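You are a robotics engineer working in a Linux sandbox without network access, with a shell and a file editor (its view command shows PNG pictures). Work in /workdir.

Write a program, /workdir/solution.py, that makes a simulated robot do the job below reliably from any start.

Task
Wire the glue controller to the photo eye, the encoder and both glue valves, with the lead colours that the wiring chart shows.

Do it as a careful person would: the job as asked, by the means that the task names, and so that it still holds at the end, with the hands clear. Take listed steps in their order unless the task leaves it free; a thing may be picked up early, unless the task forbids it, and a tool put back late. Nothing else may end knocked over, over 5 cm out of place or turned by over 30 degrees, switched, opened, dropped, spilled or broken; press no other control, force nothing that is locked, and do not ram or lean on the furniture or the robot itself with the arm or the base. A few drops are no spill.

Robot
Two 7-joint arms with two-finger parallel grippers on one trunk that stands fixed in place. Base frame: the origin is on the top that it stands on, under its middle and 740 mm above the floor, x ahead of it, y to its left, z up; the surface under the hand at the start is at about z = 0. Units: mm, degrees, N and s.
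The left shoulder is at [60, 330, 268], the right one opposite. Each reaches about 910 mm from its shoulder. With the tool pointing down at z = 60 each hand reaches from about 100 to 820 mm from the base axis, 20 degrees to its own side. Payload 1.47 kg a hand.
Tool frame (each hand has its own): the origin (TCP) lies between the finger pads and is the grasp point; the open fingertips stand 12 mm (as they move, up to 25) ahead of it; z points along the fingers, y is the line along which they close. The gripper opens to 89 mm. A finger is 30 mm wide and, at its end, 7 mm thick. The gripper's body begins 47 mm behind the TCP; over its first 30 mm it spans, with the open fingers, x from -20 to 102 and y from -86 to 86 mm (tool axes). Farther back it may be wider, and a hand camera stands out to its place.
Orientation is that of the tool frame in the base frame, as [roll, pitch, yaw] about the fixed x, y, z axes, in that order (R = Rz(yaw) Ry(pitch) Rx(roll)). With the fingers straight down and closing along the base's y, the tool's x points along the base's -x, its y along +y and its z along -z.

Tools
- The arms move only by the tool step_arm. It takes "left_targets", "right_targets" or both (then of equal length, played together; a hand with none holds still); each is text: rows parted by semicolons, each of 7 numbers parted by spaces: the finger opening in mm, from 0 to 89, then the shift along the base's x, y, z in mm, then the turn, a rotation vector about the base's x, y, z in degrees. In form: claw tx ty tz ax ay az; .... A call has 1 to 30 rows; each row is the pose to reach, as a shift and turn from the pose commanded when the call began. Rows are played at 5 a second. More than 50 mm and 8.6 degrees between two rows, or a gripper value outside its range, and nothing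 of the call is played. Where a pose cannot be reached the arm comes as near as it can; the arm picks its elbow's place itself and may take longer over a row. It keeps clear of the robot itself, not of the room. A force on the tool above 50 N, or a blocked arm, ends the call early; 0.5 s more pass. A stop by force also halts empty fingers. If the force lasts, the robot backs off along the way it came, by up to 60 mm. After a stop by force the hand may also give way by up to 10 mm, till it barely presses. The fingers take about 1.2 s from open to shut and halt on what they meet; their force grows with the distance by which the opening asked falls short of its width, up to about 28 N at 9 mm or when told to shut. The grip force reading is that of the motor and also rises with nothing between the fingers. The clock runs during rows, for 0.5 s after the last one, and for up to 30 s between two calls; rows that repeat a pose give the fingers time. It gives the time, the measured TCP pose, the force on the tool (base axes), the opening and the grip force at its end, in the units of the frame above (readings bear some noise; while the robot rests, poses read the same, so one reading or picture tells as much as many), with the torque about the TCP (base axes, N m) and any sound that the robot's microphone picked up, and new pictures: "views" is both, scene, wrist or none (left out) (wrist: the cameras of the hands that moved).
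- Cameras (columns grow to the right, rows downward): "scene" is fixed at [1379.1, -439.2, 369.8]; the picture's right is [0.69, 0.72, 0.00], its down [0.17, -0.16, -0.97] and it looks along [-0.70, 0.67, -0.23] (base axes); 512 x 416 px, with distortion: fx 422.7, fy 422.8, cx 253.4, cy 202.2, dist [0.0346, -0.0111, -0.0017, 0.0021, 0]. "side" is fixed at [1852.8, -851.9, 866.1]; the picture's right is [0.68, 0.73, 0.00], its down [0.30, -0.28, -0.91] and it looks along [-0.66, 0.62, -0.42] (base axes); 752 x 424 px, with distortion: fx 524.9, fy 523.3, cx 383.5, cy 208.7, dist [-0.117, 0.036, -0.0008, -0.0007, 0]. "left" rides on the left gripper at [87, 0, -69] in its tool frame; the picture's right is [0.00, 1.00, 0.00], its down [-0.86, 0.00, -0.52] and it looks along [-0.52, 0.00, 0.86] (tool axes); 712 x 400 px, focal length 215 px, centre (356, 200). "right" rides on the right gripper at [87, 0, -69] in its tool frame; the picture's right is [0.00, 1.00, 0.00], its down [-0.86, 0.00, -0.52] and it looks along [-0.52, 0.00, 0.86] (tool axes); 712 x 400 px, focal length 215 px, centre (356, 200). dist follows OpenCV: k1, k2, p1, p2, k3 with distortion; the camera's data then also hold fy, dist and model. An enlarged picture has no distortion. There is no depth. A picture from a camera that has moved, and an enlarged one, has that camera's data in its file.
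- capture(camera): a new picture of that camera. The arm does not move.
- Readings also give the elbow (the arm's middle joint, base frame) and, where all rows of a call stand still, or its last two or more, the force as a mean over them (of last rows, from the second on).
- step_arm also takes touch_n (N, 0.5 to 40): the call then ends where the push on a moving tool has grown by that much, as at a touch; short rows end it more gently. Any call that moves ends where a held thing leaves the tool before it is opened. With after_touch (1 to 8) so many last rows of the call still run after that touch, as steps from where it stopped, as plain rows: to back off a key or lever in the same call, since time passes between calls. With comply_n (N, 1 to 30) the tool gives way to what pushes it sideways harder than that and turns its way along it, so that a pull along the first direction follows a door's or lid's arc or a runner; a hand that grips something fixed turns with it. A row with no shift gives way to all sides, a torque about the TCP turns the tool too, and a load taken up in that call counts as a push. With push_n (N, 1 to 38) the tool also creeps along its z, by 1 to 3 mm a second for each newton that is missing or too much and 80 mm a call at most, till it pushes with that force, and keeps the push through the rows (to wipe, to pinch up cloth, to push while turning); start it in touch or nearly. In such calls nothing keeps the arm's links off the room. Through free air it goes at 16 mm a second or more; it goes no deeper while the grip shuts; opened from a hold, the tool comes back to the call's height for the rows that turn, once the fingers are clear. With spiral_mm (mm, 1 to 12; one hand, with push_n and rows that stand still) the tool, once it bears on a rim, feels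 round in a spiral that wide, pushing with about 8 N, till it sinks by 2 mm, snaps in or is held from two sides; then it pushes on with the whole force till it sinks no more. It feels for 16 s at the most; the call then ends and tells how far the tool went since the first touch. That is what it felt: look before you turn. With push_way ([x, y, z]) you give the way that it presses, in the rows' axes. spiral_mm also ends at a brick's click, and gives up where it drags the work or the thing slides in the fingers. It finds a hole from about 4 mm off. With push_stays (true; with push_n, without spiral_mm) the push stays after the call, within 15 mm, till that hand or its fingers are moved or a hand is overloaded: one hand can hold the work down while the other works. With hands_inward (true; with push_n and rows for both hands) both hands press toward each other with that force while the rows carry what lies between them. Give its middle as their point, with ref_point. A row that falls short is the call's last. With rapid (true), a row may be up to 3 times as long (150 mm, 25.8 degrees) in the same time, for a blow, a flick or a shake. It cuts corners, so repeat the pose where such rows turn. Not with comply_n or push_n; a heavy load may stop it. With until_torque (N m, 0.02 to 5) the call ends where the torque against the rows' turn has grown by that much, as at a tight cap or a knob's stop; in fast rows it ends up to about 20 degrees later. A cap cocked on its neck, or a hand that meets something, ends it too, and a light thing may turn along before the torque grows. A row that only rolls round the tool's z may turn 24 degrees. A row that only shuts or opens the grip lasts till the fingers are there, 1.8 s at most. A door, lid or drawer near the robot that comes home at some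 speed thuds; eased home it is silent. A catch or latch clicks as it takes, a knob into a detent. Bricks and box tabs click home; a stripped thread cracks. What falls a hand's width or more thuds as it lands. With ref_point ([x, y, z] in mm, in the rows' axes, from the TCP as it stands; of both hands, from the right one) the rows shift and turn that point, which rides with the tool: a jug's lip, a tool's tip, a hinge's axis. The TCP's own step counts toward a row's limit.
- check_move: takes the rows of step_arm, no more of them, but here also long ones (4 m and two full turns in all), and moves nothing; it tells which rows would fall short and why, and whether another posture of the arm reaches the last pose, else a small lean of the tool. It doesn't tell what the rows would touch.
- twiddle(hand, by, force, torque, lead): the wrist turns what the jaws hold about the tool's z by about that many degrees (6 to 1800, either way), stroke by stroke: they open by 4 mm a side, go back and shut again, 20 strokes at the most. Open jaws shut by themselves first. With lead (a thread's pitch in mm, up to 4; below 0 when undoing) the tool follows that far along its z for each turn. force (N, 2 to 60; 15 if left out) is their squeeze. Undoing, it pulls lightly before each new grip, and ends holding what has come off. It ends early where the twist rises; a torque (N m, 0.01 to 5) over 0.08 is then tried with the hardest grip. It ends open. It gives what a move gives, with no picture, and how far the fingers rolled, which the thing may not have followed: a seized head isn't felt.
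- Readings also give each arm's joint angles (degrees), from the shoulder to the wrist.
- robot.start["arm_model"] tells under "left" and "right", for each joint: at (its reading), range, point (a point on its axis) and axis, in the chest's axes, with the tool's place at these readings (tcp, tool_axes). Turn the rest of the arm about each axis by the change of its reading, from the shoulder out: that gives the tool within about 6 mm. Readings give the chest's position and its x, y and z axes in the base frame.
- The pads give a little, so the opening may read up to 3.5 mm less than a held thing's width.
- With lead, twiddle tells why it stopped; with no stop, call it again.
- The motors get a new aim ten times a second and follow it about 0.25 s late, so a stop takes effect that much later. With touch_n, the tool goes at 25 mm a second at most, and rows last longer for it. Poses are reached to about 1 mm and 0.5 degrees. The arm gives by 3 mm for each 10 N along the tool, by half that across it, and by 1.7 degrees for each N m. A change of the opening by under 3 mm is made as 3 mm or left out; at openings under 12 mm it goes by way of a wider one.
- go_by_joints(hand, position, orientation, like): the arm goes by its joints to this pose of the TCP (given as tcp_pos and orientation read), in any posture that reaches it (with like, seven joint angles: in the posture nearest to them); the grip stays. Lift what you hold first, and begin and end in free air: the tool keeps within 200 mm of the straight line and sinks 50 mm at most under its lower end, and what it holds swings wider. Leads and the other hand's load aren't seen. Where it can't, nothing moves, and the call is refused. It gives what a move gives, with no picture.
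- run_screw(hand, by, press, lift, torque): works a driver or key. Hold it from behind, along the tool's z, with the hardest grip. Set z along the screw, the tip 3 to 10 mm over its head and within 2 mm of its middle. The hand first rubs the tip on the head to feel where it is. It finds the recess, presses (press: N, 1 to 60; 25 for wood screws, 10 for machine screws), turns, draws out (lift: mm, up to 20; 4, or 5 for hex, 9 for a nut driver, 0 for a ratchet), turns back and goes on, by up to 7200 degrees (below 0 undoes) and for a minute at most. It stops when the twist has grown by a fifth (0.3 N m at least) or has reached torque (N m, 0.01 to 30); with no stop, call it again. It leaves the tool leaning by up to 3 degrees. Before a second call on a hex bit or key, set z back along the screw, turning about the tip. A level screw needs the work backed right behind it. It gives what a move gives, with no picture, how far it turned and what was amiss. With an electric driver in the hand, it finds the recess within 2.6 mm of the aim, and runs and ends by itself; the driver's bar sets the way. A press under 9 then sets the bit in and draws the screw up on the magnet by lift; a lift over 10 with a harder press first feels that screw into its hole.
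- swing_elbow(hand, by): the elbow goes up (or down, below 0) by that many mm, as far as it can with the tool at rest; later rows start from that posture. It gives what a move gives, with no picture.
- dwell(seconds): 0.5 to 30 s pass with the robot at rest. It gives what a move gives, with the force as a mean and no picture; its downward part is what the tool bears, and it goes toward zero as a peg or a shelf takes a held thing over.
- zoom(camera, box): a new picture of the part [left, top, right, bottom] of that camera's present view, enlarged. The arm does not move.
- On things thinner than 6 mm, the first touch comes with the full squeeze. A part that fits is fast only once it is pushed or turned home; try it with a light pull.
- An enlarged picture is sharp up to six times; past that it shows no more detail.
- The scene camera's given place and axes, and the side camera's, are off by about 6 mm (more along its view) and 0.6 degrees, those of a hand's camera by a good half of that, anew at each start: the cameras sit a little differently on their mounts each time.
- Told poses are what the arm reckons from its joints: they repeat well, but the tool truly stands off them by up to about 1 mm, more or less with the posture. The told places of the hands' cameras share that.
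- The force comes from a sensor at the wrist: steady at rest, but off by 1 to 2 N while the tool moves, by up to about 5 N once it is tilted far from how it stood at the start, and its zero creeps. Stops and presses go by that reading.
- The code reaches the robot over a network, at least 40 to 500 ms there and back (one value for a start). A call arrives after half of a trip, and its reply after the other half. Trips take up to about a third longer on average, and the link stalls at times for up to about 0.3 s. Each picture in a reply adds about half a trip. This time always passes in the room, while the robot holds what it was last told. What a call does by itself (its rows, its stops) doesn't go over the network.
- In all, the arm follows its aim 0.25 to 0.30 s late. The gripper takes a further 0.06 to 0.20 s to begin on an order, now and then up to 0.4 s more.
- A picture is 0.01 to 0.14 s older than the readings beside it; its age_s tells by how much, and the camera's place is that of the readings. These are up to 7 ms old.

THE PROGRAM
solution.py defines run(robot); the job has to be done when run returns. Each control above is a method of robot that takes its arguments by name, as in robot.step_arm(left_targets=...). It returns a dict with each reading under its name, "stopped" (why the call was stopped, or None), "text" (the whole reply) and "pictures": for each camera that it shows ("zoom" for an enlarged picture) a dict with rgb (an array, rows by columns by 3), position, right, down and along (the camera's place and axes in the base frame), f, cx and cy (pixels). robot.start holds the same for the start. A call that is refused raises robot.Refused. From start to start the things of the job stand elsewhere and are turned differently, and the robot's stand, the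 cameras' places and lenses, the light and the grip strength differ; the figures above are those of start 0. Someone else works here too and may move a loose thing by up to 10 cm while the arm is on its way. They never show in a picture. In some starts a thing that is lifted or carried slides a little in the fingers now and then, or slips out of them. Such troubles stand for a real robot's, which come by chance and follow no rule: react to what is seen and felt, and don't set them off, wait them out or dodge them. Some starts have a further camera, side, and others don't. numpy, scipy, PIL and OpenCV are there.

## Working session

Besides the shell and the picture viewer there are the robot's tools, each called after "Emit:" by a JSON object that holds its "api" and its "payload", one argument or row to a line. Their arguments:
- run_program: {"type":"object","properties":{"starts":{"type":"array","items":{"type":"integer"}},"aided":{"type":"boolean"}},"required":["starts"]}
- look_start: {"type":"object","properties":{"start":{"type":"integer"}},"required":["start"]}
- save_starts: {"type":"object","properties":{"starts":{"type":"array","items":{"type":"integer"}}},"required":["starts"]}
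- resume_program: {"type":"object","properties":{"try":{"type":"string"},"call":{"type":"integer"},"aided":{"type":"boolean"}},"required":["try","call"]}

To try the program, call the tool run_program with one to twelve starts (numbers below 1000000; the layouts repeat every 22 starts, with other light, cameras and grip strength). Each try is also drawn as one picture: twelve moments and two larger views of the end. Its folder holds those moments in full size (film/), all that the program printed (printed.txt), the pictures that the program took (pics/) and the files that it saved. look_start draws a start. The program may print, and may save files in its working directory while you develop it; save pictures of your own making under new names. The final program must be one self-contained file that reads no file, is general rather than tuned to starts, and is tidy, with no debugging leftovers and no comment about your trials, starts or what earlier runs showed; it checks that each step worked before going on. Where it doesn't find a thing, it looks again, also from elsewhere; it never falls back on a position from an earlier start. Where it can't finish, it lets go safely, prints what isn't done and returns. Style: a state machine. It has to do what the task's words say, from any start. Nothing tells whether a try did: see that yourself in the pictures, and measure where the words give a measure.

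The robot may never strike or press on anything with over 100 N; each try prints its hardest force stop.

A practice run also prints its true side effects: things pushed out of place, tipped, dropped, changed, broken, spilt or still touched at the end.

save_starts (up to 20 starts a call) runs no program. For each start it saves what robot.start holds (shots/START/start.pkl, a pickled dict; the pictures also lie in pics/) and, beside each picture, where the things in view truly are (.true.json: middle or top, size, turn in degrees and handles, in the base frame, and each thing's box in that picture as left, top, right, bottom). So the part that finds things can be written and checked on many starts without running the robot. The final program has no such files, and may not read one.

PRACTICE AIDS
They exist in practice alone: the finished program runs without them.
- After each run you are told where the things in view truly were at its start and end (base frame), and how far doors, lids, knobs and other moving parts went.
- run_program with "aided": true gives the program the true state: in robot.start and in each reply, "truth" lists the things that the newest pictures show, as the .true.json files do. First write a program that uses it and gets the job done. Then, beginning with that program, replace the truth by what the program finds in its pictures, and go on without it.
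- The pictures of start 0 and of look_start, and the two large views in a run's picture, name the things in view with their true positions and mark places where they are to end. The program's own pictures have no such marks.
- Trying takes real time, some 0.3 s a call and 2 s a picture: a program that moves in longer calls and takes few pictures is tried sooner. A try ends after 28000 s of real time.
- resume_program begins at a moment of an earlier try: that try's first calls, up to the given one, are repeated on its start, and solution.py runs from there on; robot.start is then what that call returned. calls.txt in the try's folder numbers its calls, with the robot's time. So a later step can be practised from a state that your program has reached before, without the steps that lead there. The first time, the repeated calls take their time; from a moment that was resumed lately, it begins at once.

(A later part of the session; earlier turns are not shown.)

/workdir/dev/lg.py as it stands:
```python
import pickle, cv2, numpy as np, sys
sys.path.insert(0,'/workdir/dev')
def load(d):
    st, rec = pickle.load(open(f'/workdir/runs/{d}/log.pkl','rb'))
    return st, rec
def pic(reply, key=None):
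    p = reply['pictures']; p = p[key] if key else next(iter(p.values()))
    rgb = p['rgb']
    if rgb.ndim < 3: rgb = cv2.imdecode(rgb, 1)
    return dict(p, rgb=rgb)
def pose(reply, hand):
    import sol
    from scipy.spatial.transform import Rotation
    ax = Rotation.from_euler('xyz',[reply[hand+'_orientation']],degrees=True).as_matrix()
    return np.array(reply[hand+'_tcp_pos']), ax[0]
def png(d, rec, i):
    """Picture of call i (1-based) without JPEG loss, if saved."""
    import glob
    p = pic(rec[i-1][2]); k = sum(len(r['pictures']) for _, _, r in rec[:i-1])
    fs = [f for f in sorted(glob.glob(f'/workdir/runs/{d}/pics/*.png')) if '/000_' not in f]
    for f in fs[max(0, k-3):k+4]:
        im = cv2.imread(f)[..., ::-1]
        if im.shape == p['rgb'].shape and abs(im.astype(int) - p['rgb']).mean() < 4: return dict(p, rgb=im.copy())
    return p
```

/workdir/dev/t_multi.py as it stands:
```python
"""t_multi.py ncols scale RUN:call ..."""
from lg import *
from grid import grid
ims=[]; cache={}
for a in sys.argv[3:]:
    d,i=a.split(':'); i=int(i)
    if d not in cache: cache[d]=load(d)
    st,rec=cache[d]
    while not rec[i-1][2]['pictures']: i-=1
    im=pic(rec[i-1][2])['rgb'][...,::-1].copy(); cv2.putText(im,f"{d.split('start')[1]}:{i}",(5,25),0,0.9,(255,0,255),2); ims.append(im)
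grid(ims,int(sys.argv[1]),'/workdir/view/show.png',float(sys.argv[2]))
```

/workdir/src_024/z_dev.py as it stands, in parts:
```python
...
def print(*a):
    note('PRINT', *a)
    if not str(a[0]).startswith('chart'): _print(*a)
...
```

```bash
cd /workdir/dev; cat > t_j5.py <<'E'
from lg import *
import glob,os
for run in sys.argv[1:]:
  for d in sorted(glob.glob(f'/workdir/runs/{run}_start*')):
    d=os.path.basename(d)
    try: st,rec=load(d)
    except Exception as e: print(d,e); continue
    out=[]
    for h in('left','right'):
        J=np.array([(i+1,*r[h+'_joint angles']) for i,(n,kw,r) in enumerate(rec) if h+'_joint angles' in r and i>8])
        k=abs(J[:,5]).argmax()
        out.append(f"{h[0]} j5max {J[k,5]:.0f}@{J[k,0]:.0f} j6 {J[k,6]:.0f} j6min {J[:,6].min():.0f} j4max {J[:,4].max():.0f} j3max {abs(J[:,3]).max():.0f}")
    print(d,*out,sep=' | ')
print(st['arm_model']['left']['range'])
E
python3 t_j5.py 023 024 029 030
```

```text
023_start22 | l j5max -27@153 j6 64 j6min 37 j4max 118 j3max 27 | r j5max -18@194 j6 44 j6min 39 j4max 116 j3max 19
023_start23 | l j5max -28@153 j6 63 j6min 33 j4max 114 j3max 28 | r j5max 20@25 j6 63 j6min 38 j4max 116 j3max 26
023_start26 | l j5max -28@182 j6 36 j6min 31 j4max 130 j3max 32 | r j5max -18@178 j6 44 j6min 44 j4max 121 j3max 19
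023_start28 | l j5max -35@28 j6 65 j6min 33 j4max 136 j3max 54 | r j5max -27@222 j6 54 j6min 41 j4max 126 j3max 28
023_start29 | l j5max -56@87 j6 47 j6min 29 j4max 117 j3max 31 | r j5max 26@72 j6 13 j6min 13 j4max 115 j3max 18
023_start34 | l j5max -25@186 j6 34 j6min 33 j4max 114 j3max 26 | r j5max -15@142 j6 44 j6min 41 j4max 115 j3max 25
023_start35 | l j5max -44@162 j6 36 j6min 35 j4max 115 j3max 28 | r j5max 24@22 j6 60 j6min 41 j4max 115 j3max 19
023_start37 | l j5max 17@96 j6 86 j6min 26 j4max 116 j3max 43 | r j5max -17@209 j6 45 j6min 35 j4max 115 j3max 33
023_start38 | l j5max 30@76 j6 47 j6min 37 j4max 117 j3max 32 | r j5max -16@197 j6 44 j6min 39 j4max 115 j3max 34
023_start42 | l j5max -25@197 j6 58 j6min 38 j4max 115 j3max 30 | r j5max 32@189 j6 24 j6min 21 j4max 115 j3max 22
023_start46 | l j5max -22@56 j6 68 j6min 38 j4max 114 j3max 27 | r j5max 19@37 j6 59 j6min 39 j4max 115 j3max 29
023_start55 | l j5max -25@24 j6 73 j6min 38 j4max 114 j3max 26 | r j5max -17@158 j6 44 j6min 38 j4max 115 j3max 24
024_start28 | l j5max 15@178 j6 52 j6min 13 j4max 116 j3max 37 | r j5max 41@24 j6 45 j6min 33 j4max 115 j3max 30
024_start29 | l j5max -29@147 j6 50 j6min 29 j4max 118 j3max 24 | r j5max -18@77 j6 45 j6min 44 j4max 115 j3max 19
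024_start44 | l j5max -40@141 j6 71 j6min 34 j4max 120 j3max 38 | r j5max -17@176 j6 44 j6min 37 j4max 116 j3max 18
024_start45 | l j5max 33@132 j6 46 j6min 30 j4max 123 j3max 23 | r j5max -18@255 j6 44 j6min 37 j4max 115 j3max 22
024_start47 | l j5max -24@170 j6 65 j6min 36 j4max 114 j3max 27 | r j5max -20@144 j6 48 j6min 47 j4max 115 j3max 24
024_start49 | l j5max -22@164 j6 58 j6min 38 j4max 116 j3max 23 | r j5max 21@20 j6 81 j6min 40 j4max 115 j3max 29
024_start50 | l j5max -34@257 j6 69 j6min 23 j4max 115 j3max 53 | r j5max 45@24 j6 47 j6min 37 j4max 115 j3max 22
024_start51 | l j5max -29@140 j6 50 j6min 34 j4max 116 j3max 24 | r j5max -19@74 j6 45 j6min 44 j4max 115 j3max 17
024_start53 | l j5max -22@33 j6 58 j6min 35 j4max 118 j3max 26 | r j5max 23@18 j6 73 j6min 46 j4max 115 j3max 34
024_start54 | l j5max -26@167 j6 49 j6min 38 j4max 114 j3max 21 | r j5max -40@183 j6 9 j6min 8 j4max 115 j3max 54
024_start58 | l j5max -30@142 j6 54 j6min 38 j4max 116 j3max 20 | r j5max -16@135 j6 45 j6min 40 j4max 115 j3max 19
024_start61 | l j5max -53@241 j6 58 j6min 38 j4max 137 j3max 150 | r j5max -94@298 j6 76 j6min 40 j4max 125 j3max 125
029_start48 | l j5max -24@155 j6 55 j6min 35 j4max 130 j3max 28 | r j5max -17@202 j6 44 j6min 40 j4max 122 j3max 22
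029_start56 | l j5max -29@185 j6 34 j6min 34 j4max 117 j3max 23 | r j5max 20@26 j6 68 j6min 43 j4max 115 j3max 30
029_start57 | l j5max -33@145 j6 58 j6min 33 j4max 114 j3max 29 | r j5max -17@140 j6 44 j6min 37 j4max 116 j3max 20
029_start59 | l j5max 2@27 j6 70 j6min 70 j4max 102 j3max 12 | r j5max 2@21 j6 79 j6min 68 j4max 115 j3max 14
029_start60 | l j5max 40@84 j6 35 j6min 35 j4max 116 j3max 34 | r j5max -16@220 j6 45 j6min 43 j4max 115 j3max 33
029_start62 | l j5max 29@67 j6 60 j6min 38 j4max 115 j3max 30 | r j5max -17@209 j6 44 j6min 41 j4max 116 j3max 30
029_start63 | l j5max 47@82 j6 56 j6min 38 j4max 115 j3max 34 | r j5max 20@22 j6 50 j6min 40 j4max 115 j3max 25
029_start64 | l j5max -26@22 j6 70 j6min 38 j4max 115 j3max 25 | r j5max 32@196 j6 29 j6min 26 j4max 115 j3max 36
029_start65 | l j5max 17@100 j6 37 j6min 37 j4max 115 j3max 18 | r j5max 50@27 j6 51 j6min 32 j4max 115 j3max 43
029_start66 | l j5max -27@149 j6 58 j6min 38 j4max 115 j3max 24 | r j5max -17@182 j6 44 j6min 39 j4max 115 j3max 18
029_start67 | l j5max 23@155 j6 42 j6min 36 j4max 118 j3max 28 | r j5max 27@135 j6 47 j6min 32 j4max 116 j3max 39
029_start68 | l j5max 41@66 j6 34 j6min 34 j4max 116 j3max 32 | r j5max -17@206 j6 44 j6min 43 j4max 116 j3max 25
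030_start59 | l j5max 169@124 j6 16 j6min -96 j4max 178 j3max 132 | r j5max 32@359 j6 53 j6min 42 j4max 120 j3max 38
030_start69 | l j5max -28@169 j6 68 j6min 39 j4max 115 j3max 39 | r j5max -20@205 j6 48 j6min 47 j4max 115 j3max 23
030_start70 | l j5max -28@35 j6 63 j6min 36 j4max 130 j3max 28 | r j5max -16@216 j6 45 j6min 41 j4max 121 j3max 27
030_start71 | l j5max -24@160 j6 61 j6min 38 j4max 114 j3max 32 | r j5max 21@25 j6 92 j6min 37 j4max 115 j3max 25
030_start72 | l j5max 28@258 j6 30 j6min 23 j4max 114 j3max 27 | r j5max 46@29 j6 48 j6min 36 j4max 115 j3max 22
030_start73 | l j5max 26@76 j6 30 j6min 30 j4max 115 j3max 37 | r j5max -17@201 j6 45 j6min 44 j4max 115 j3max 22
030_start74 | l j5max -24@159 j6 67 j6min 38 j4max 115 j3max 28 | r j5max -17@199 j6 44 j6min 40 j4max 115 j3max 20
030_start75 | l j5max -24@50 j6 75 j6min 39 j4max 114 j3max 28 | r j5max 22@28 j6 66 j6min 42 j4max 115 j3max 26
030_start76 | l j5max -23@194 j6 48 j6min 37 j4max 118 j3max 19 | r j5max 41@219 j6 27 j6min 19 j4max 115 j3max 50
030_start77 | l j5max 30@80 j6 44 j6min 32 j4max 117 j3max 34 | r j5max 25@26 j6 69 j6min 35 j4max 115 j3max 27
030_start78 | l j5max -26@183 j6 34 j6min 34 j4max 116 j3max 41 | r j5max 18@28 j6 66 j6min 43 j4max 116 j3max 28
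030_start80 | l j5max -29@148 j6 54 j6min 38 j4max 117 j3max 20 | r j5max -19@40 j6 45 j6min 40 j4max 115 j3max 18
[[-175.0, 175.0], [-116.0, 118.0], [-175.0, 175.0], [-3.0, 181.0], [-175.0, 175.0], [-95.0, 178.0], [-175.0, 175.0]]
```

```bash
cd /workdir; cat runs/030_start78/notes.txt; ls runs/030_start78 runs/030_start78/film
```

```text
[14] mount left [ 3.8 -3.1 -1.2] 0.56
[14] mount right [ 1.7 -1.6  0.2] 0.54
[17] chart [248.  78. 265.] 93.0
[17] PRINT chart: GLUE 1 - red - VALVE A
[17] PRINT chart: TRIGGER - yellow - PHOTO EYE
[17] PRINT chart: GLUE 2 - blue - VALVE B
[17] PRINT chart: SPEED - green - ENCODER
[20] {'GLUE 1': [567.8, 70.1], 'TRIGGER': [567.8, 124.1], 'GLUE 2': [567.8, 178.1], 'SPEED': [567.8, 232.1], 'VALVE A': [567.6, 366.1], 'PHOTO EYE': [567.0, -195.3], 'VALVE B': [567.0, -65.3], 'ENCODER': [567.0, 495.4]}
[23] bench (array([ 477.7, -448. ]), array([880., 748.]))
[23] loose 2 y(677,55,97|1.8) y(717,69,81|1.8) g(655,322,-70|1.8) g(602,302,-70|1.7) r(738,325,-68|1.8) r(790,345,-70|1.7) b(832,37,82|1.8) b(774,45,83|1.8)
[25] pick right yellow [675.2  51.9   7. ] 95 PHOTO EYE 0.0 (4, 0, False, 14.0) 0.4
[29]   down False -0.4 [0.1 0.5 0.7]
[30]   closed [-0.5  0.6  2.4] 14.0 [0.  0.2 0.7] 
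[33]   in hand [-1.6  0.5]
[33]   socket [-0.4  0. ] 0.85
[35]   felt 20.2 [ 5.1  0.3 -1.1]
[36]   pushed True -1.7 [28.9  0.8 -0.2] 13.7 [-1.1  0.2  0.9 -0.   3.3  0.3]
[42] loose 2 y(715,62,92|1.8) g(655,322,-71|1.7) g(602,303,-70|1.7) r(790,345,-70|1.7) r(738,325,-70|1.7) b(832,37,82|1.8) b(775,45,86|1.8)
[44] pick left yellow [712.7  59.1   7. ] 90 TRIGGER 0.0 (4, -4, False, 14.0) 0.8
[45]   swing from [17.2, 60.1, 16.8, 53.3, -21.5, 67.3, -56.7]
[46]   swing to [17.1, 59.9, 16.8, 53.4, -21.5, 67.2, -56.6] 1.0
[49]   down False 0.1 [-0.1  0.   0.2]
[50]   closed [-0.1  0.   0.2] 14.0 [-0.  -0.7  0.2] 
[53]   in hand [-0.2  3.2]
[53]   socket [ 0.7 -0.2] 0.7
[55]   felt 29.7 [-0.1  0.  -0.2]
[56] STOPPED stopped in row 4 (left hand): it sank and bears again, or is held from two sides; the commanded pose is now the measured one
[57]   in hand [0.5 1. ]
[57]   spiral 13.4 [ 1.1  0.  -0.5] 14.0 [-0.1  0.6 -0.   0.1  0.3 -0.9]
[58]   pushed True -3.4 [29.1 -0.4 -1.6] 14.0 [-1.9  0.6 -0.2  0.4  5.3 -1.4]
[64] loose 2 g(655,322,-70|1.8) g(603,302,-69|1.7) r(738,325,-70|1.8) r(790,345,-70|1.8) b(832,38,82|1.8) b(776,59,83|1.8)
[66] pick left green [600.2 305.1   7. ] -70 SPEED 0.0 (4, -4, False, 14.0) 0.8
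[70]   down False -0.2 [-0.1  0.1  0. ]
[71]   closed [-0.2  0.1  0.3] 14.0 [-0.  -0.3 -0.2] 
[74]   in hand [-3.1 -1. ]
[74]   socket [ 1.  -0.5] 0.82
[76]   felt 31.0 [ 0.1  0.1 -0.3]
[77] STOPPED stopped in row 4 (left hand): it sank and bears again, or is held from two sides; the commanded pose is now the measured one
[78]   in hand [0.3 1.8]
[78]   spiral 7.2 [0.  0.8 0.1] 14.0 [-0.1 -0.1 -0.6 -0.2  0.4  0.9]
[79]   pushed True -1.6 [29.6 -0.3  0.2] 14.0 [-2.3 -0.1  0.2  0.   6.4  0.5]
[85] loose 2 g(655,314,-101|1.6) r(790,345,-70|1.8) r(738,325,-70|1.8) b(832,37,82|1.8) b(776,59,83|1.8)
[87] pick left green [653.6 316.2   7. ] -101 ENCODER 0.0 (4, 0, False, 14.0) 4.4
[91]   down False 0.7 [-0.1  0.3  0. ]
[92]   closed [0.7 0.2 1.9] 14.0 [ 1.6 -0.4  1. ] 
[94] PRINT Setback: a move was stopped: stopped in row 3 (left hand): the force on the tool changed by as much as was asked; the commanded pose now lies on the row's line, as far along as the tool got
[103] loose 2 g(655,315,-108|1.7) r(738,325,-69|1.8) r(791,345,-69|1.8) b(832,37,81|1.8) b(776,59,84|1.8)
[105] pick left green [651.8 313.9   7. ] -109 ENCODER 0.0 (4, -8, False, 14.0) 4.7
[109]   down False -0.5 [-0.1  0.3  0.3]
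[110]   closed [0.1 0.3 0.2] 13.7 [ 0.5  0.2 -0. ] 
[113]   in hand [-1.7 -0.2]
[113]   socket [ 1.  -0.3] 0.8
[115]   felt 19.5 [ 3.2  0.4 -1.3]
[117]   pushed True -3.0 [31.2  0.   1.1] 13.7 [-1.9 -0.2  1.4 -0.6  5.1  0.5]
[123] loose 2 r(738,325,-69|1.8) r(790,345,-70|1.8) b(832,37,82|1.8) b(776,59,84|1.8)
[125] pick left red [736.5 327.8   7. ] -69 VALVE A 0.0 (4, 0, False, 14.0) 0.4
[129]   down False 0.3 [0.  0.6 0. ]
[130]   closed [-0.1  0.5  0.2] 13.7 [ 1.   0.3 -0. ] 
[133]   in hand [-2.8  0. ]
[133]   socket [ 1.  -0.7] 0.82
[135]   felt 20.5 [ 4.3  1.2 -1.7]
[136]   pushed True -1.1 [29.2  0.3 -0.9] 13.7 [-1.2  0.1  1.   0.1  3.7  0.2]
[142] loose 2 r(790,345,-70|1.8) b(776,59,83|1.9) b(832,37,81|1.8)
[144] pick left red [787.8 347.9   7. ] -68 GLUE 1 0.0 (7, 0, False, 14.0) 0.6
[148]   down False 0.7 [-0.1  0.6  0.2]
[149]   closed [0.  0.5 0.2] 14.0 [ 1.1 -0.4 -0.2] 
[152]   in hand [-3.2 -0.5]
[152]   socket [ 2.1 -0.3] 0.81
[154]   felt 21.8 [ 4.9 -0.4 -1.8]
[155]   pushed True -1.8 [27.5 -1.6 -0.5] 14.0 [-1.1  0.4  0.6  0.3  3.1 -0.5]
[161] loose 2 b(832,38,81|1.8) b(776,59,83|1.8)
[163] pick left blue [771.6  56.4   7. ] 84 VALVE B 12.0 (4, -12, False, 14.0) 1.9
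[169]   down False 0.2 [0.  0.1 0.2]
[170]   closed [-0.1  0.3  0.3] 13.7 [0.1 0.8 0.2] 
[173]   in hand [-3.6 -1. ]
[173]   socket [2.6 1.6] 0.85
[175]   felt 20.0 [ 4.3 -2.1 -1.9]
[176]   pushed True -2.5 [21.5  1.6  5.1] 12.9 [-1.3  0.9  2.7  0.4  3.3 -0.3]
[182] loose 2 b(832,38,82|1.8)
[184] pick left blue [827.4  35.1   7. ] 79 GLUE 2 nan (-8, -24, False, 6.4) 8.3
[186] pick left blue [826.4  35.2   7. ] 81 GLUE 2 nan (-8, -24, False, 6.4) 8.3
[187]   swing from [6.9, 61.5, 18.6, 60.6, -17.0, 35.2, -76.3]
[188]   swing to [15.9, 59.9, 2.9, 60.9, 3.8, 34.3, -86.4] 1.3
[191]   down False 0.4 [ 0.2 -0.4  2.6]
[192]   closed [0.1 0.5 0.2] 6.4 [-0.2  0.1 -1.2] 
[198]   laid [683.  68.  30. -90.   0.  -8.]
[202] loose 2 b(679,39,103|1.7)
[204] pick left blue [676.7  37.1   7. ] 104 GLUE 2 0.0 (4, 0, False, 14.0) 0.4
[210]   down False -0.3 [0.  0.3 0.2]
[211]   closed [0.1 0.4 0.1] 13.7 [-0.2 -0.4 -0. ] 
[214]   in hand [-2.3  0. ]
[214]   socket [ 1.  -0.5] 0.83
[216]   felt 20.0 [ 4.1  1.2 -2.1]
[217]   pushed True -1.4 [29.4  0.9 -0.3] 13.7 [-1.3  0.5  0.6  0.5  4.  -0.5]
[222] inspect GLUE 2 1.600000000000115 0.05
[226] inspect GLUE 1 2.0000000000001137 0.01
[228] inspect PHOTO EYE 2.0000000000001137 0.02
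[230] inspect VALVE B 2.0000000000001137 0.26
[232] inspect ENCODER 4.800000000000104 0.21
[234] inspect SPEED 1.600000000000115 0.3
[237] inspect TRIGGER 2.0000000000001137 -0.03
[240] inspect VALVE A 1.2000000000001165 -0.04
[241] PRINT All four leads are plugged in.
[241] real 1266
runs/030_start78:
calls.txt
film
film.png
log.pkl
notes.txt
pics
printed.txt
solution.py

runs/030_start78/film:
00_0s.png
01_24s.png
02_53s.png
03_81s.png
04_107s.png
05_145s.png
06_196s.png
07_245s.png
08_315s.png
09_383s.png
10_484s.png
11_584s.png
```

```bash
cd /workdir/dev; python3 calls.py 030_start78 left 88 121; python3 t_multi.py 3 0.75 030_start78:87 030_start78:105 030_start78:113 030_start78:121 030_start78:232 030_start78:234; grep -n "def cord_on_pin" -B2 -A60 ../src/b_see.py
```

```text
88 2 26.00 10.79 -7.80 -36.11 4.47 7.28 0.21  219.3 [657.3, 330.2, 70.8] [-180.0, 3.6, 79.0] [-0.1, 0.2, -0.3] 25.5  
89 1 26.00 -0.35 -1.78 -25.94 0.00 0.00 0.00  220.7 [657.2, 328.6, 45.0] [-180.0, 3.6, 78.9] [0.1, 0.2, 0.2] 25.5  
90 4 26.00 -0.25 -1.30 -17.45 0.00 0.00 0.00 {'touch_n': 6} 222.7 [657.2, 326.9, 28.0] [-180.0, 3.6, 78.9] [0.0, 0.3, 0.1] 25.5  
91 1 26.00 0.00 0.00 -2.18 0.00 0.00 0.00  223.9 [657.0, 326.9, 25.5] [-180.0, 3.6, 79.0] [-0.1, 0.3, 0.0] 25.5  
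92 1 0.00 0.00 0.00 0.00 0.00 0.00 0.00  225.9 [657.4, 326.8, 26.8] [179.9, 3.6, 79.0] [0.7, 0.2, 1.9] 14.0  
93 4 0.00 1.06 5.48 80.48 0.00 0.00 0.00 {'touch_n': 12} 230.2 [657.5, 332.0, 105.4] [-179.8, 3.9, 78.8] [-1.6, -1.8, -1.9] 14.0  
94 13 0.00 -20.12 162.74 -40.83 0.00 0.00 -79.00 {'touch_n': 12} 232.9 [649.8, 347.2, 98.6] [-179.8, 4.2, 64.6] [-1.8, -4.0, -2.2] 14.0 the force on the tool changed by as much 
95 4 0.00 6.56 -16.96 -26.41 0.13 -0.25 14.41 {'touch_n': 12} 236.2 [657.1, 333.0, 73.7] [179.9, 3.7, 79.1] [0.2, 0.5, -0.1] 14.0  
96 1 0.00 -0.74 -2.76 -1.51 -0.28 0.15 -0.11 {'touch_n': 12} 237.4 [657.1, 330.2, 72.2] [-179.8, 4.1, 79.2] [0.3, 0.6, 0.0] 14.0  
97 1 0.00 -0.40 -2.05 -29.93 0.00 0.00 0.00 {'touch_n': 12} 239.8 [656.0, 328.2, 42.4] [-179.8, 4.1, 79.2] [0.1, 0.2, -0.1] 14.0  
98 3 0.00 -0.20 -1.03 -14.96 0.00 0.00 0.00 {'touch_n': 5} 241.5 [656.1, 327.9, 27.4] [-179.8, 4.1, 79.2] [0.3, 0.6, -0.1] 14.0  
99 1 26.00 0.00 0.00 0.00 0.00 0.00 0.00  243.1 [656.1, 328.0, 27.7] [-179.8, 4.1, 79.2] [0.1, 0.4, 0.2] 25.5  
100 2 26.00 1.06 5.48 79.81 0.00 0.00 0.00  245.4 [657.2, 332.8, 106.0] [-179.8, 4.1, 79.2] [-0.1, 0.3, 0.0] 25.5  
101 13 20.00 -19.14 67.92 142.89 17.90 -21.72 -77.55  249.4 [637.9, 401.1, 249.2] [-179.8, -21.9, -0.1] [-0.2, 0.1, 0.0] 19.6  
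104 14 26.00 42.40 -75.67 -143.78 -6.10 29.93 73.14  256.5 [680.7, 325.0, 105.6] [-168.0, 4.2, 72.7] [-0.1, 0.4, 0.3] 25.5  
106 1 26.00 -14.96 -0.41 -34.25 -1.27 -3.79 -1.00  258.9 [665.7, 324.6, 72.6] [-172.0, 4.1, 71.5] [-0.1, 0.9, 0.2] 25.5  
107 1 26.00 -4.00 -0.54 -25.68 0.00 0.00 0.00  260.2 [661.7, 323.9, 45.7] [-172.0, 4.2, 71.6] [0.2, 0.5, 0.1] 26.0  
108 4 26.00 -2.93 -0.39 -16.43 0.00 0.00 0.00 {'touch_n': 6} 263.1 [658.7, 323.8, 29.4] [-172.0, 4.2, 71.6] [-0.1, 0.2, 0.2] 25.5  
109 1 26.00 0.00 0.00 -2.34 0.00 0.00 0.00  264.5 [658.8, 323.7, 27.5] [-172.0, 4.2, 71.6] [-0.1, 0.3, 0.3] 25.5  
110 1 0.00 0.00 0.00 0.00 0.00 0.00 0.00  266.4 [658.7, 323.7, 27.5] [-172.0, 4.2, 71.6] [0.1, 0.3, 0.2] 13.7  
111 4 0.00 12.32 1.66 79.03 0.00 0.00 0.00 {'touch_n': 12} 270.7 [670.6, 325.6, 106.8] [-172.0, 4.1, 71.7] [-0.7, -0.8, -1.1] 13.7  
112 12 0.00 -33.81 170.19 -40.84 -6.95 -4.96 -70.88 {'touch_n': 12} 280.4 [636.3, 495.2, 65.3] [-179.8, 4.3, -0.1] [-0.2, -0.1, 0.1] 13.7  
114 1 0.00 -9.61 -0.30 -0.04 0.00 0.25 0.00  282.5 [627.6, 495.2, 65.7] [-179.8, 4.3, -0.1] [0.0, -0.1, -0.2] 13.7  
115 6 0.00 -20.00 0.00 0.00 -0.00 0.00 -0.00 {'touch_n': 7} 284.8 [608.5, 495.3, 65.9] [-179.8, 3.9, -0.1] [3.2, 0.4, -1.3] 13.7  
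116 9 0.00 0.00 0.00 0.00 0.00 0.00 0.00 {'push_n': 34, 'comply_n': 1} 287.6 [588.4, 494.9, 67.2] [-179.5, -0.1, -0.4] [28.6, 0.4, 0.0] 14.0  
117 6 0.00 0.00 0.00 0.00 0.00 0.00 0.00 {'push_n': 34, 'comply_n': 1} 290.1 [584.2, 494.9, 67.1] [-179.5, -0.8, -0.6] [31.2, 0.0, 1.1] 13.7  ['heard: snap']
118 5 0.00 -6.00 0.00 0.00 0.00 0.00 -0.00 {'touch_n': 1} 291.4 [583.7, 495.0, 66.9] [-179.5, -0.9, -0.5] [-0.7, -0.4, 0.3] 14.0 the force on the tool changed by as much 
119 1 26.00 0.00 0.00 0.00 0.00 0.00 0.00  293.1 [585.3, 494.7, 66.7] [-179.5, -0.9, -0.5] [-0.3, 0.4, 0.0] 26.0  
120 4 26.00 17.56 -0.24 75.00 -0.00 0.00 0.00  295.0 [602.0, 494.5, 142.3] [-179.4, -0.9, -0.5] [-0.2, 0.8, 0.2] 25.5  
121 10 20.00 36.43 -94.24 108.10 -0.58 -21.10 0.39  299.0 [638.9, 400.1, 250.6] [179.9, -22.1, 0.1] [-0.4, 0.3, 0.1] 19.6  
248-
249-
250:def cord_on_pin(view, colour, at, ahead):
251-    """Whether a cord seems to cross a plug's pin; its own colour has to be too pure for a reflection of the barrel."""
252-    top = at + np.arange(BARREL_HALF + 4, BARREL_HALF + PIN_LENGTH + 2, 0.5)[:, None] * ahead + PIN_R * UP
253-    purity, aside = view.saturation * (view.hue[colour] > 0.5), 2 * unit(np.cross(view.eye - at, ahead))
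254-    on_pin = np.min([view.read(purity, top[12:] + way * aside) for way in (-1, 0, 1)], axis=0)
255-    on_barrel = np.median(view.read(view.saturation, at + span(8, 1)[:, None] * ahead + BARREL_R * UP))
256-    return shows_cord(view, set(HUES) - {colour}, top) or (on_pin > 0.9 * on_barrel).sum() > 4
257-
258-
259-def cord_on_barrel(view, colour, at, ahead):
260-    """Whether a cord seems to cross a plug's barrel: another colour shows on it, or its own on both sides."""
261-    top = at + lattice(span(BARREL_HALF, 1.4), [-4.5, 0, 4.5], [BARREL_R - 1]) @ [ahead, np.cross(UP, ahead), UP]
262-    axis, aside = at + span(27, 0.5)[:, None] * ahead, (BARREL_R + 3.5) * unit(np.cross(view.eye - at, ahead))
263-    return (shows_cord(view, set(HUES) - {colour}, top)
264-            or shows_cord(view, [colour], axis + aside) and shows_cord(view, [colour], axis - aside))
265-
266-
267-def nearest_reading(views, images, points, outside):
268-    """For each point, what the nearest view that shows it has there in its image."""
269-    nearest = np.argmin([np.linalg.norm(points - v.eye, axis=-1) + 1e4 * ~v.shows(points) for v in views], axis=0)
270-    return np.choose(nearest, [v.read(image, points, outside) for v, image in zip(views, images)])
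271-
272-
273-def cord_spots(views, colour, low, high):
274-    """Spots (x, y, heading) between two corners where a cord lies straight on the bench."""
275-    images = [np.clip(3 * v.tint[colour], 0, 1) for v in views]
276-    ground = lattice(np.arange(low[0], high[0], 2.0), np.arange(low[1], high[1], 2.0), [CORD_R])
277-    ground = ground[nearest_reading(views, images, ground, 0) > 0.6]
278-    headings = np.arange(0, 180, 7.5)
279-    ahead = level(headings)[:, None]
280-
281-    def along_line(aside):
282-        marks = span(14, 3.5)[:, None] * ahead + aside * np.cross(UP, ahead)
283-        return nearest_reading(views, images, ground[:, None, None] + marks, 0).mean(2)
284-
285-    straight = along_line(0) - along_line(6) - along_line(-6)
286-    good = straight.max(1) > 0.6
287-    return np.column_stack([ground[good, :2], headings[straight[good].argmax(1)]])
288-
289-
290-def along_cord(spots, end):
291-    """Each spot's distance along the cord from its end (x, y, heading); a hop to another strand counts as far."""
292-    x, y, heading = np.vstack([end, spots]).T
293-    dx, dy, turn = (v[:, None] - v for v in (x, y, np.radians(heading)))
294-    gaps = np.hypot(dx, dy) + 1e-3
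295-    aside = abs(dx * np.sin(np.radians(heading)) - dy * np.cos(np.radians(heading)))
296-    astray = np.maximum(0, np.maximum(aside, aside.T) - 3 - 0.35 * gaps) + 10 * np.maximum(0, abs(np.sin(turn)) - 0.6)
297-    return dijkstra(gaps + 30 * astray + 3 * np.maximum(0, gaps - 60), indices=0)[1:]
298-
299-
300-def seat_of(socket):
301-    """Where the barrel's middle is once the plug is home."""
302-    return socket + [BARREL_HALF - 1.5, 0, 0]
303-
304-
305-def bench_extent(views, behind):
306-    """The corners of the bench top from this x on, found from where its plain grey ends."""
307-    xs, ys = np.arange(600, 1100, 4.0), np.arange(-700, 1000, 4.0)
308-    places = lattice(xs, ys, [0])
309-    plain = np.max([v.read(((v.chroma < 0.12) & (abs(v.grey - 1) < 0.35)).astype(np.float32), places)
310-                    for v in views], axis=0).reshape(len(xs), len(ys))
```

View /workdir/view/show.png

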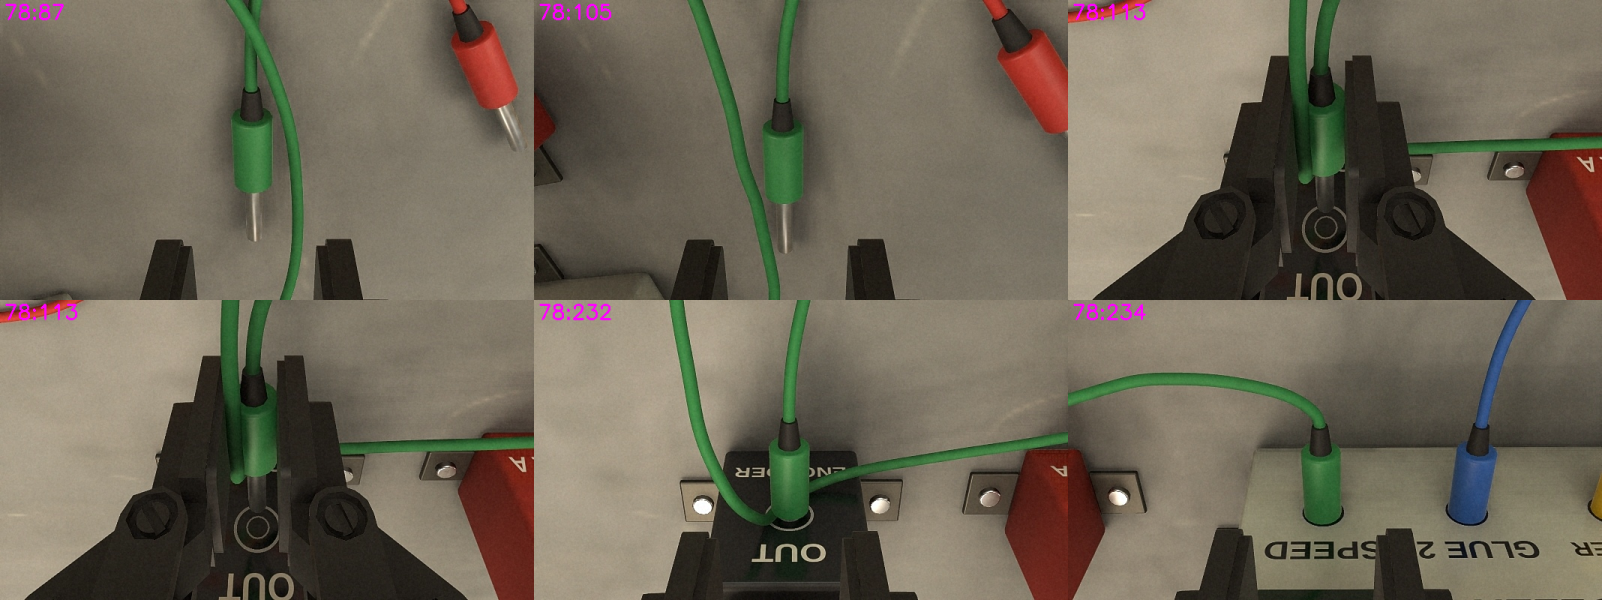

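```bash
cd /workdir; sed -n 1,249p src/b_see.py
```

```text
# ---------------------------------------------------------------- seeing

class View:
    """A hand camera's picture, scaled so that the grey bench reads 1 in every channel."""

    def __init__(self, picture, mount_error, bench_colour):
        self.axes = np.array([picture[k] for k in ('right', 'down', 'along')], float)
        self.eye = np.array(picture['position'], float) + mount_error @ self.axes
        self.f, self.centre = picture['f'], np.array([picture['cx'], picture['cy']]) - 0.5
        self.rgb = (picture['rgb'] / bench_colour).astype(np.float32)
        self.grey = self.rgb.mean(2)
        hue, saturation, value = cv2.split(cv2.cvtColor(cv2.GaussianBlur(self.rgb, (0, 0), 0.7), cv2.COLOR_RGB2HSV))
        self.saturation, self.value, self.chroma = saturation, value, saturation * value
        near = {name: np.clip((half - abs(wrap(hue - middle))) / 6 + 0.5, 0, 1)
                for name, (middle, half, _) in HUES.items()}
        self.tint = {name: near[name] * np.clip(2 * self.chroma / strength - 0.5, 0, 1)
                     * np.clip(saturation / 0.1 - 2, 0, 1) for name, (_, _, strength) in HUES.items()}
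        self.hue = {name: near[name] * np.clip(saturation / 0.3 - 0.7, 0, 1) for name in HUES}   # also in shadow

    def pixels(self, points):
        seen = (points - self.eye) @ self.axes.T
        return self.centre + self.f * seen[..., :2] / np.maximum(seen[..., 2:], 1e-3)

    def read(self, image, points, outside=0.0):
        """The image's values where these points appear."""
        uv = self.pixels(points)
        return map_coordinates(image, [uv[..., 1], uv[..., 0]], order=1, cval=outside)

    def shows(self, points):
        uv = self.pixels(points)
        return ((uv >= 0) & (uv <= np.array(self.grey.shape[::-1]) - 1)).all(-1)


def bench_colour(picture):
    """The colour of the bench in a picture that mostly shows it."""
    return np.median(picture['rgb'][30:200].reshape(-1, 3), axis=0)


def mount_error(views, tcp, axes, opening):
    """How far the camera sits off its told place (its own axes), from the fingertips' outline, and the contrast.

    The views differ only in what lies behind the fingers; the pose is that of the last one.
    """
    view, brightest = views[-1], np.minimum(np.max([v.value for v in views], axis=0), 0.9)
    outer = opening / 2 + FINGER_THICK + 0.6
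    end = [(outer - t, FINGER_TIP, 0, 1) for t in np.linspace(0.9, 4.4, 9)]
    side = [(outer, FINGER_TIP - t, 0.5, 0) for t in np.linspace(1, 10, 9)]
    y, z, out_y, out_z = np.array(end + side).T

    def outline(way):
        half = np.column_stack([np.full(len(y), FINGER_HALF), y + way * out_y, z + way * out_z])
        return tcp + np.vstack([half, half * [1, -1, 1]]) @ axes.T

    def contrast(errors, gap):
        shift = (errors @ view.axes)[:, None]
        outside, inside = (view.read(brightest, outline(way) - shift) for way in (gap, -gap))
        return (outside - inside).reshape(len(errors), 4, -1).mean(2)   # for the end and the side of each finger

    rough, weakest = climb(lambda e: contrast(e, 0.9).min(1), np.zeros(3), [((12, 0.6), (12, 0.6), (21, 1.5))])
    error, _ = climb(lambda e: contrast(e, 0.3).mean(1), rough, [((1.2, 0.1), (1.2, 0.1), (5, 0.25))])
    return error, weakest


def read_chart(views):
    """Fit the chart, standing or lying on its back, to its four coloured bars and read their colours."""
    bars = lattice(89 + 44.5 * np.arange(4), span(72, 24))
    blanks = lattice(89 + 44.5 * np.arange(4) + 15, span(45, 45))

    def frame(places, height, slope):
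        front = level(places[:, 2])
        downward = front * np.cos(np.radians(slope)) + UP * np.sin(np.radians(slope))
        return np.column_stack([places[:, :2], np.full(len(places), height)]), np.cross(UP, front), downward

    def spots(places, lie, marks):
        top, across, downward = (v[:, None] for v in frame(places, *lie))
        return top + marks[:, :1] * downward + marks[:, 1:] * across

    def fit(lie, blur, start, stages):
        paper = [np.clip(v.rgb.min(2) - 0.7, 0, 0.4) / 0.4 for v in views]
        ink = [sum(v.tint.values()) * (cv2.blur(p, (31, 31)) > 0.4) for v, p in zip(views, paper)]
        ink = [cv2.GaussianBlur(cv2.dilate(i, np.ones((blur, blur))), (0, 0), 1.5) for i in ink]

        def score(places):
            on, off = spots(places, lie, bars), spots(places, lie, blanks)
            return sum(v.read(i, on).mean(1) + 0.3 * v.read(p, off).mean(1)
                       for v, i, p in zip(views, ink, paper)) / len(views)
        return climb(score, start, stages)

    fits = []
    for lie in ((265, -60), (19, 38)):   # height of the title edge, slope of the page
        place, _ = fit(lie, 9, (250, 50, 0), [((130, 6), (240, 20), (30, 4))])
        place, score = fit(lie, 1, place, [((12, 2), (24, 4), (6, 1))])
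        fits.append((score, lie, place))
    _, lie, place = max(fits, key=lambda f: f[0])
    on = spots(place[None], lie, bars)[0]
    shares = np.array([np.max([v.read(cv2.dilate(v.tint[name], np.ones((5, 5))), on).reshape(4, -1).mean(1)
                               for v in views], axis=0) for name in HUES])
    colours = [list(HUES)[i] for i in shares.argmax(0)]
    if shares.max(0).min() < 0.4 or len(set(colours)) < 4:
        return None
    return Chart(*(v[0] for v in frame(place[None], *lie)), colours)


def socket_match(view, places):
    """How well a socket's rings match the picture at these (x, y) places, from -1 to 1."""
    radius, angle = lattice(np.arange(1.2, 9, 0.93), np.arange(0, 360, 24)).T
    disc = radius[:, None] * np.roll(level(angle + 40 * radius), 1, axis=1)
    rings = np.interp(radius, [0, 2.4, 3.6, 5, 7, 8.6], [0, 0, 0.7, 0.1, 0.1, 1])
    rings = unit(rings - rings.mean())
    centres = np.column_stack([places, np.full(len(places), SOCKET_Z)])
    seen = np.sqrt(view.read(view.value, centres[:, None] + disc))
    seen -= seen.mean(1, keepdims=True)
    return seen @ rings / np.sqrt((seen ** 2).sum(1) + 0.15)


def find_socket(view, near, reach):
    """The socket within reach of a place, and its match."""
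    place, match = climb(lambda p: socket_match(view, p), near[:2], [((reach, 0.7),) * 2, ((0.8, 0.2),) * 2])
    return np.append(place, SOCKET_Z), match


def find_sockets(view):
    """All sockets in the picture, as (match, colour of the housing, place)."""
    xs, ys = np.arange(480, 660, 1.0), view.eye[1] + np.arange(-330, 330, 1.0)
    places = lattice(xs, ys, [SOCKET_Z])
    dark = view.read(cv2.blur(view.value, (5, 5)), places, outside=9) < 0.8
    match = np.zeros(len(places))
    match[dark] = np.concatenate([socket_match(view, part[:, :2]) for part in np.array_split(places[dark], 20)])
    match = match.reshape(len(xs), len(ys))
    found = []
    for i, j in np.argwhere((match == maximum_filter(match, 25)) & (match > 0.58)):
        place, score = find_socket(view, (xs[i], ys[j]), 1.4)
        around = place + lattice([0], [-16, -13, 13, 16], span(8, 2))
        shares = {name: view.read(view.tint[name], around).mean() for name in HUES}
        housing = max(shares, key=shares.get)
        if shares[housing] < 0.5:
            housing = 'black' if np.median(view.read(view.value, around)) < 0.55 else 'grey'
        found.append((score, housing, place))
    return found


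def name_sockets(found):
    """Name the sockets: four in a row on the grey controller, and one on each device in line with them."""
    def best(housing, x, y=None):
        return max((f for f in found if f[1] == housing and abs(f[2][0] - x) < 10
                    and (y is None or abs(f[2][1] - y) < 18)), key=lambda f: f[0], default=None)

    rows = [[best('grey', at[0], at[1] + k * SOCKET_PITCH) for k in range(4)] for _, housing, at in found
            if housing == 'grey']
    rows = [row for row in rows if all(row)]
    if not rows:
        return {}
    row = max(rows, key=lambda r: sum(f[0] for f in r))
    x, y, _ = np.mean([f[2] for f in row], axis=0)
    named = {names[0]: np.array([x, y + (k - 1.5) * SOCKET_PITCH, SOCKET_Z]) for k, names in enumerate(ROWS)}
    for housing, name in HOUSINGS.items():
        device = best(housing, x)
        if device:
            named[name] = device[2]
    return named


def fit_plug(view, colour, near):
    """Fit a lying plug to the picture: coloured barrel, black boot and cord behind, bright pin ahead."""
    tint = view.tint[colour]
    plain = np.clip(2 - view.chroma / 0.2, 0, 1)
    dark = np.clip((0.75 - view.value) / 0.3, 0, 1) * plain
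    metal = np.clip(abs(view.grey - cv2.blur(view.grey, (31, 31))) / 0.3, 0, 1) * plain
    cord = np.clip(2 * cv2.dilate(tint, np.ones((3, 3))), 0, 1)
    slant = (np.append(near, BARREL_R) - view.eye) / (view.eye[2] - BARREL_R)
    parts = ((tint, lattice(span(12, 4), [-5.5, -2, 2, 5.5]), 1.0),
             (tint, lattice(span(12, 6), [-9, 9]), -0.6),
             (tint, lattice([-18, 18], [-5.5, 5.5]), -0.3),
             (dark, lattice([-21, -18.5], [-1.5, 1.5]), 0.35),
             (cord, lattice([-29, -33, -37], [-1, 1]), 0.3),
             (metal, lattice(np.arange(22, 43, 4), [-2, 0, 2]), 0.3))

    def score(tries):
        ahead = level(tries[:, 2])
        aside = np.cross(UP, ahead)
        aside *= np.hypot(1, aside @ slant)[:, None]
        at = np.column_stack([tries[:, :2], np.full(len(tries), BARREL_R)])[:, None]
        return sum(weight * view.read(image, at + marks[:, :1] * ahead[:, None] + marks[:, 1:] * aside[:, None]).mean(1)
                   for image, marks, weight in parts)

    (x, y, heading), match = climb(score, (*near, 0), [((9, 1.5), (9, 1.5), (180, 8)), ((2, 0.5), (2, 0.5), (8, 1))])
    at, ahead = np.array([x, y, BARREL_R]), level(heading)
    marks = lattice(span(20, 0.5), [-6, -5, 5, 6])
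    weight = view.read(tint, at + marks[:, :1] * ahead + marks[:, 1:] * np.cross(UP, ahead))
    at += ahead * (weight @ marks[:, 0]) / (weight.sum() + 1)
    return Plug(colour, at, wrap(heading), match)


def find_plugs(view, colour, low, high):
    """The plugs of one colour that lie on the bench between two corners, best match first."""
    xs, ys = np.arange(low[0], high[0], 1.5), np.arange(low[1], high[1], 1.5)
    tint = view.read(view.tint[colour], lattice(xs, ys, [BARREL_R])).reshape(len(xs), len(ys))
    thick, wide = cv2.GaussianBlur(tint, (0, 0), 3), cv2.blur(tint, (31, 31))
    peaks = np.argwhere((thick == maximum_filter(thick, 17)) & (thick > 0.5) & (wide < 0.6))
    plugs = [fit_plug(view, colour, (xs[i], ys[j])) for i, j in peaks[:12]]
    return distinct([plug for plug in plugs if plug.score > 1.05])


def distinct(plugs):
    kept = []
    for plug in sorted(plugs, key=lambda p: -p.score):
        if all(np.linalg.norm(plug.at - other.at) > 13 for other in kept):
            kept.append(plug)
    return kept


def edge_match(view, colour, at, ahead, front):
    """Score for (slide forward, tilt of the pin toward the camera's side) of a plug, from the ends of boot and barrel."""
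    aside = unit(np.cross(view.eye - at, ahead))
    above = np.cross(ahead, aside)
    steps, sides = lattice([-5, -3, -1.6, -0.8, -0.3, 0.3, 0.8, 1.6, 3, 5], [-0.8, 0.8]).T
    # Each edge: its image, its place along and over the axis, and a weight that is above 0 where the colour begins.
    edges = ((view.hue[colour], -BOOT_END, 2.3, -0.5), (view.hue[colour], -BARREL_HALF, 4.2, 1),
             (view.tint[colour], BARREL_HALF, BARREL_R + 0.3, -front))

    def score(tries):
        slide, tilt, total = tries[:, :1], np.radians(tries[:, 1:]), 0
        for image, along, height, weight in edges:
            forward = slide + (along + steps) * np.cos(tilt) - height * np.sin(tilt)
            upward = (along + steps) * np.sin(tilt) + height * np.cos(tilt)
            points = at + forward[..., None] * ahead + upward[..., None] * above + sides[:, None] * aside
            total += weight * view.read(image, points) @ np.sign(steps)
        return 2 * total / ((1.5 + front) * len(steps))
    return score


def shift_in_hand(view, colour, at, ahead):
    """How far a held plug has slid forward and tilted its pin up, or None if it is not seen."""
    shift, match = climb(edge_match(view, colour, at, ahead, 1.5), (0, 0),
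                         [((14, 0.7), (30, 1.5)), ((1, 0.1), (2, 0.25))])
    return shift if match > 0.55 else None


def standing_out(view, colour, socket):
    """How far the plug in a socket stands out from its seat, or None if it is not seen."""
    (slide, _), match = climb(edge_match(view, colour, seat_of(socket), level(180.0), 0), (-12, 0),
                              [((22, 0.4), (0, 1))])
    return -slide if match > 0.55 else None


def shows_cord(view, colours, points):
    return any((view.read(view.tint[colour], points) > 0.6).sum() > 4 for colour in colours)
```

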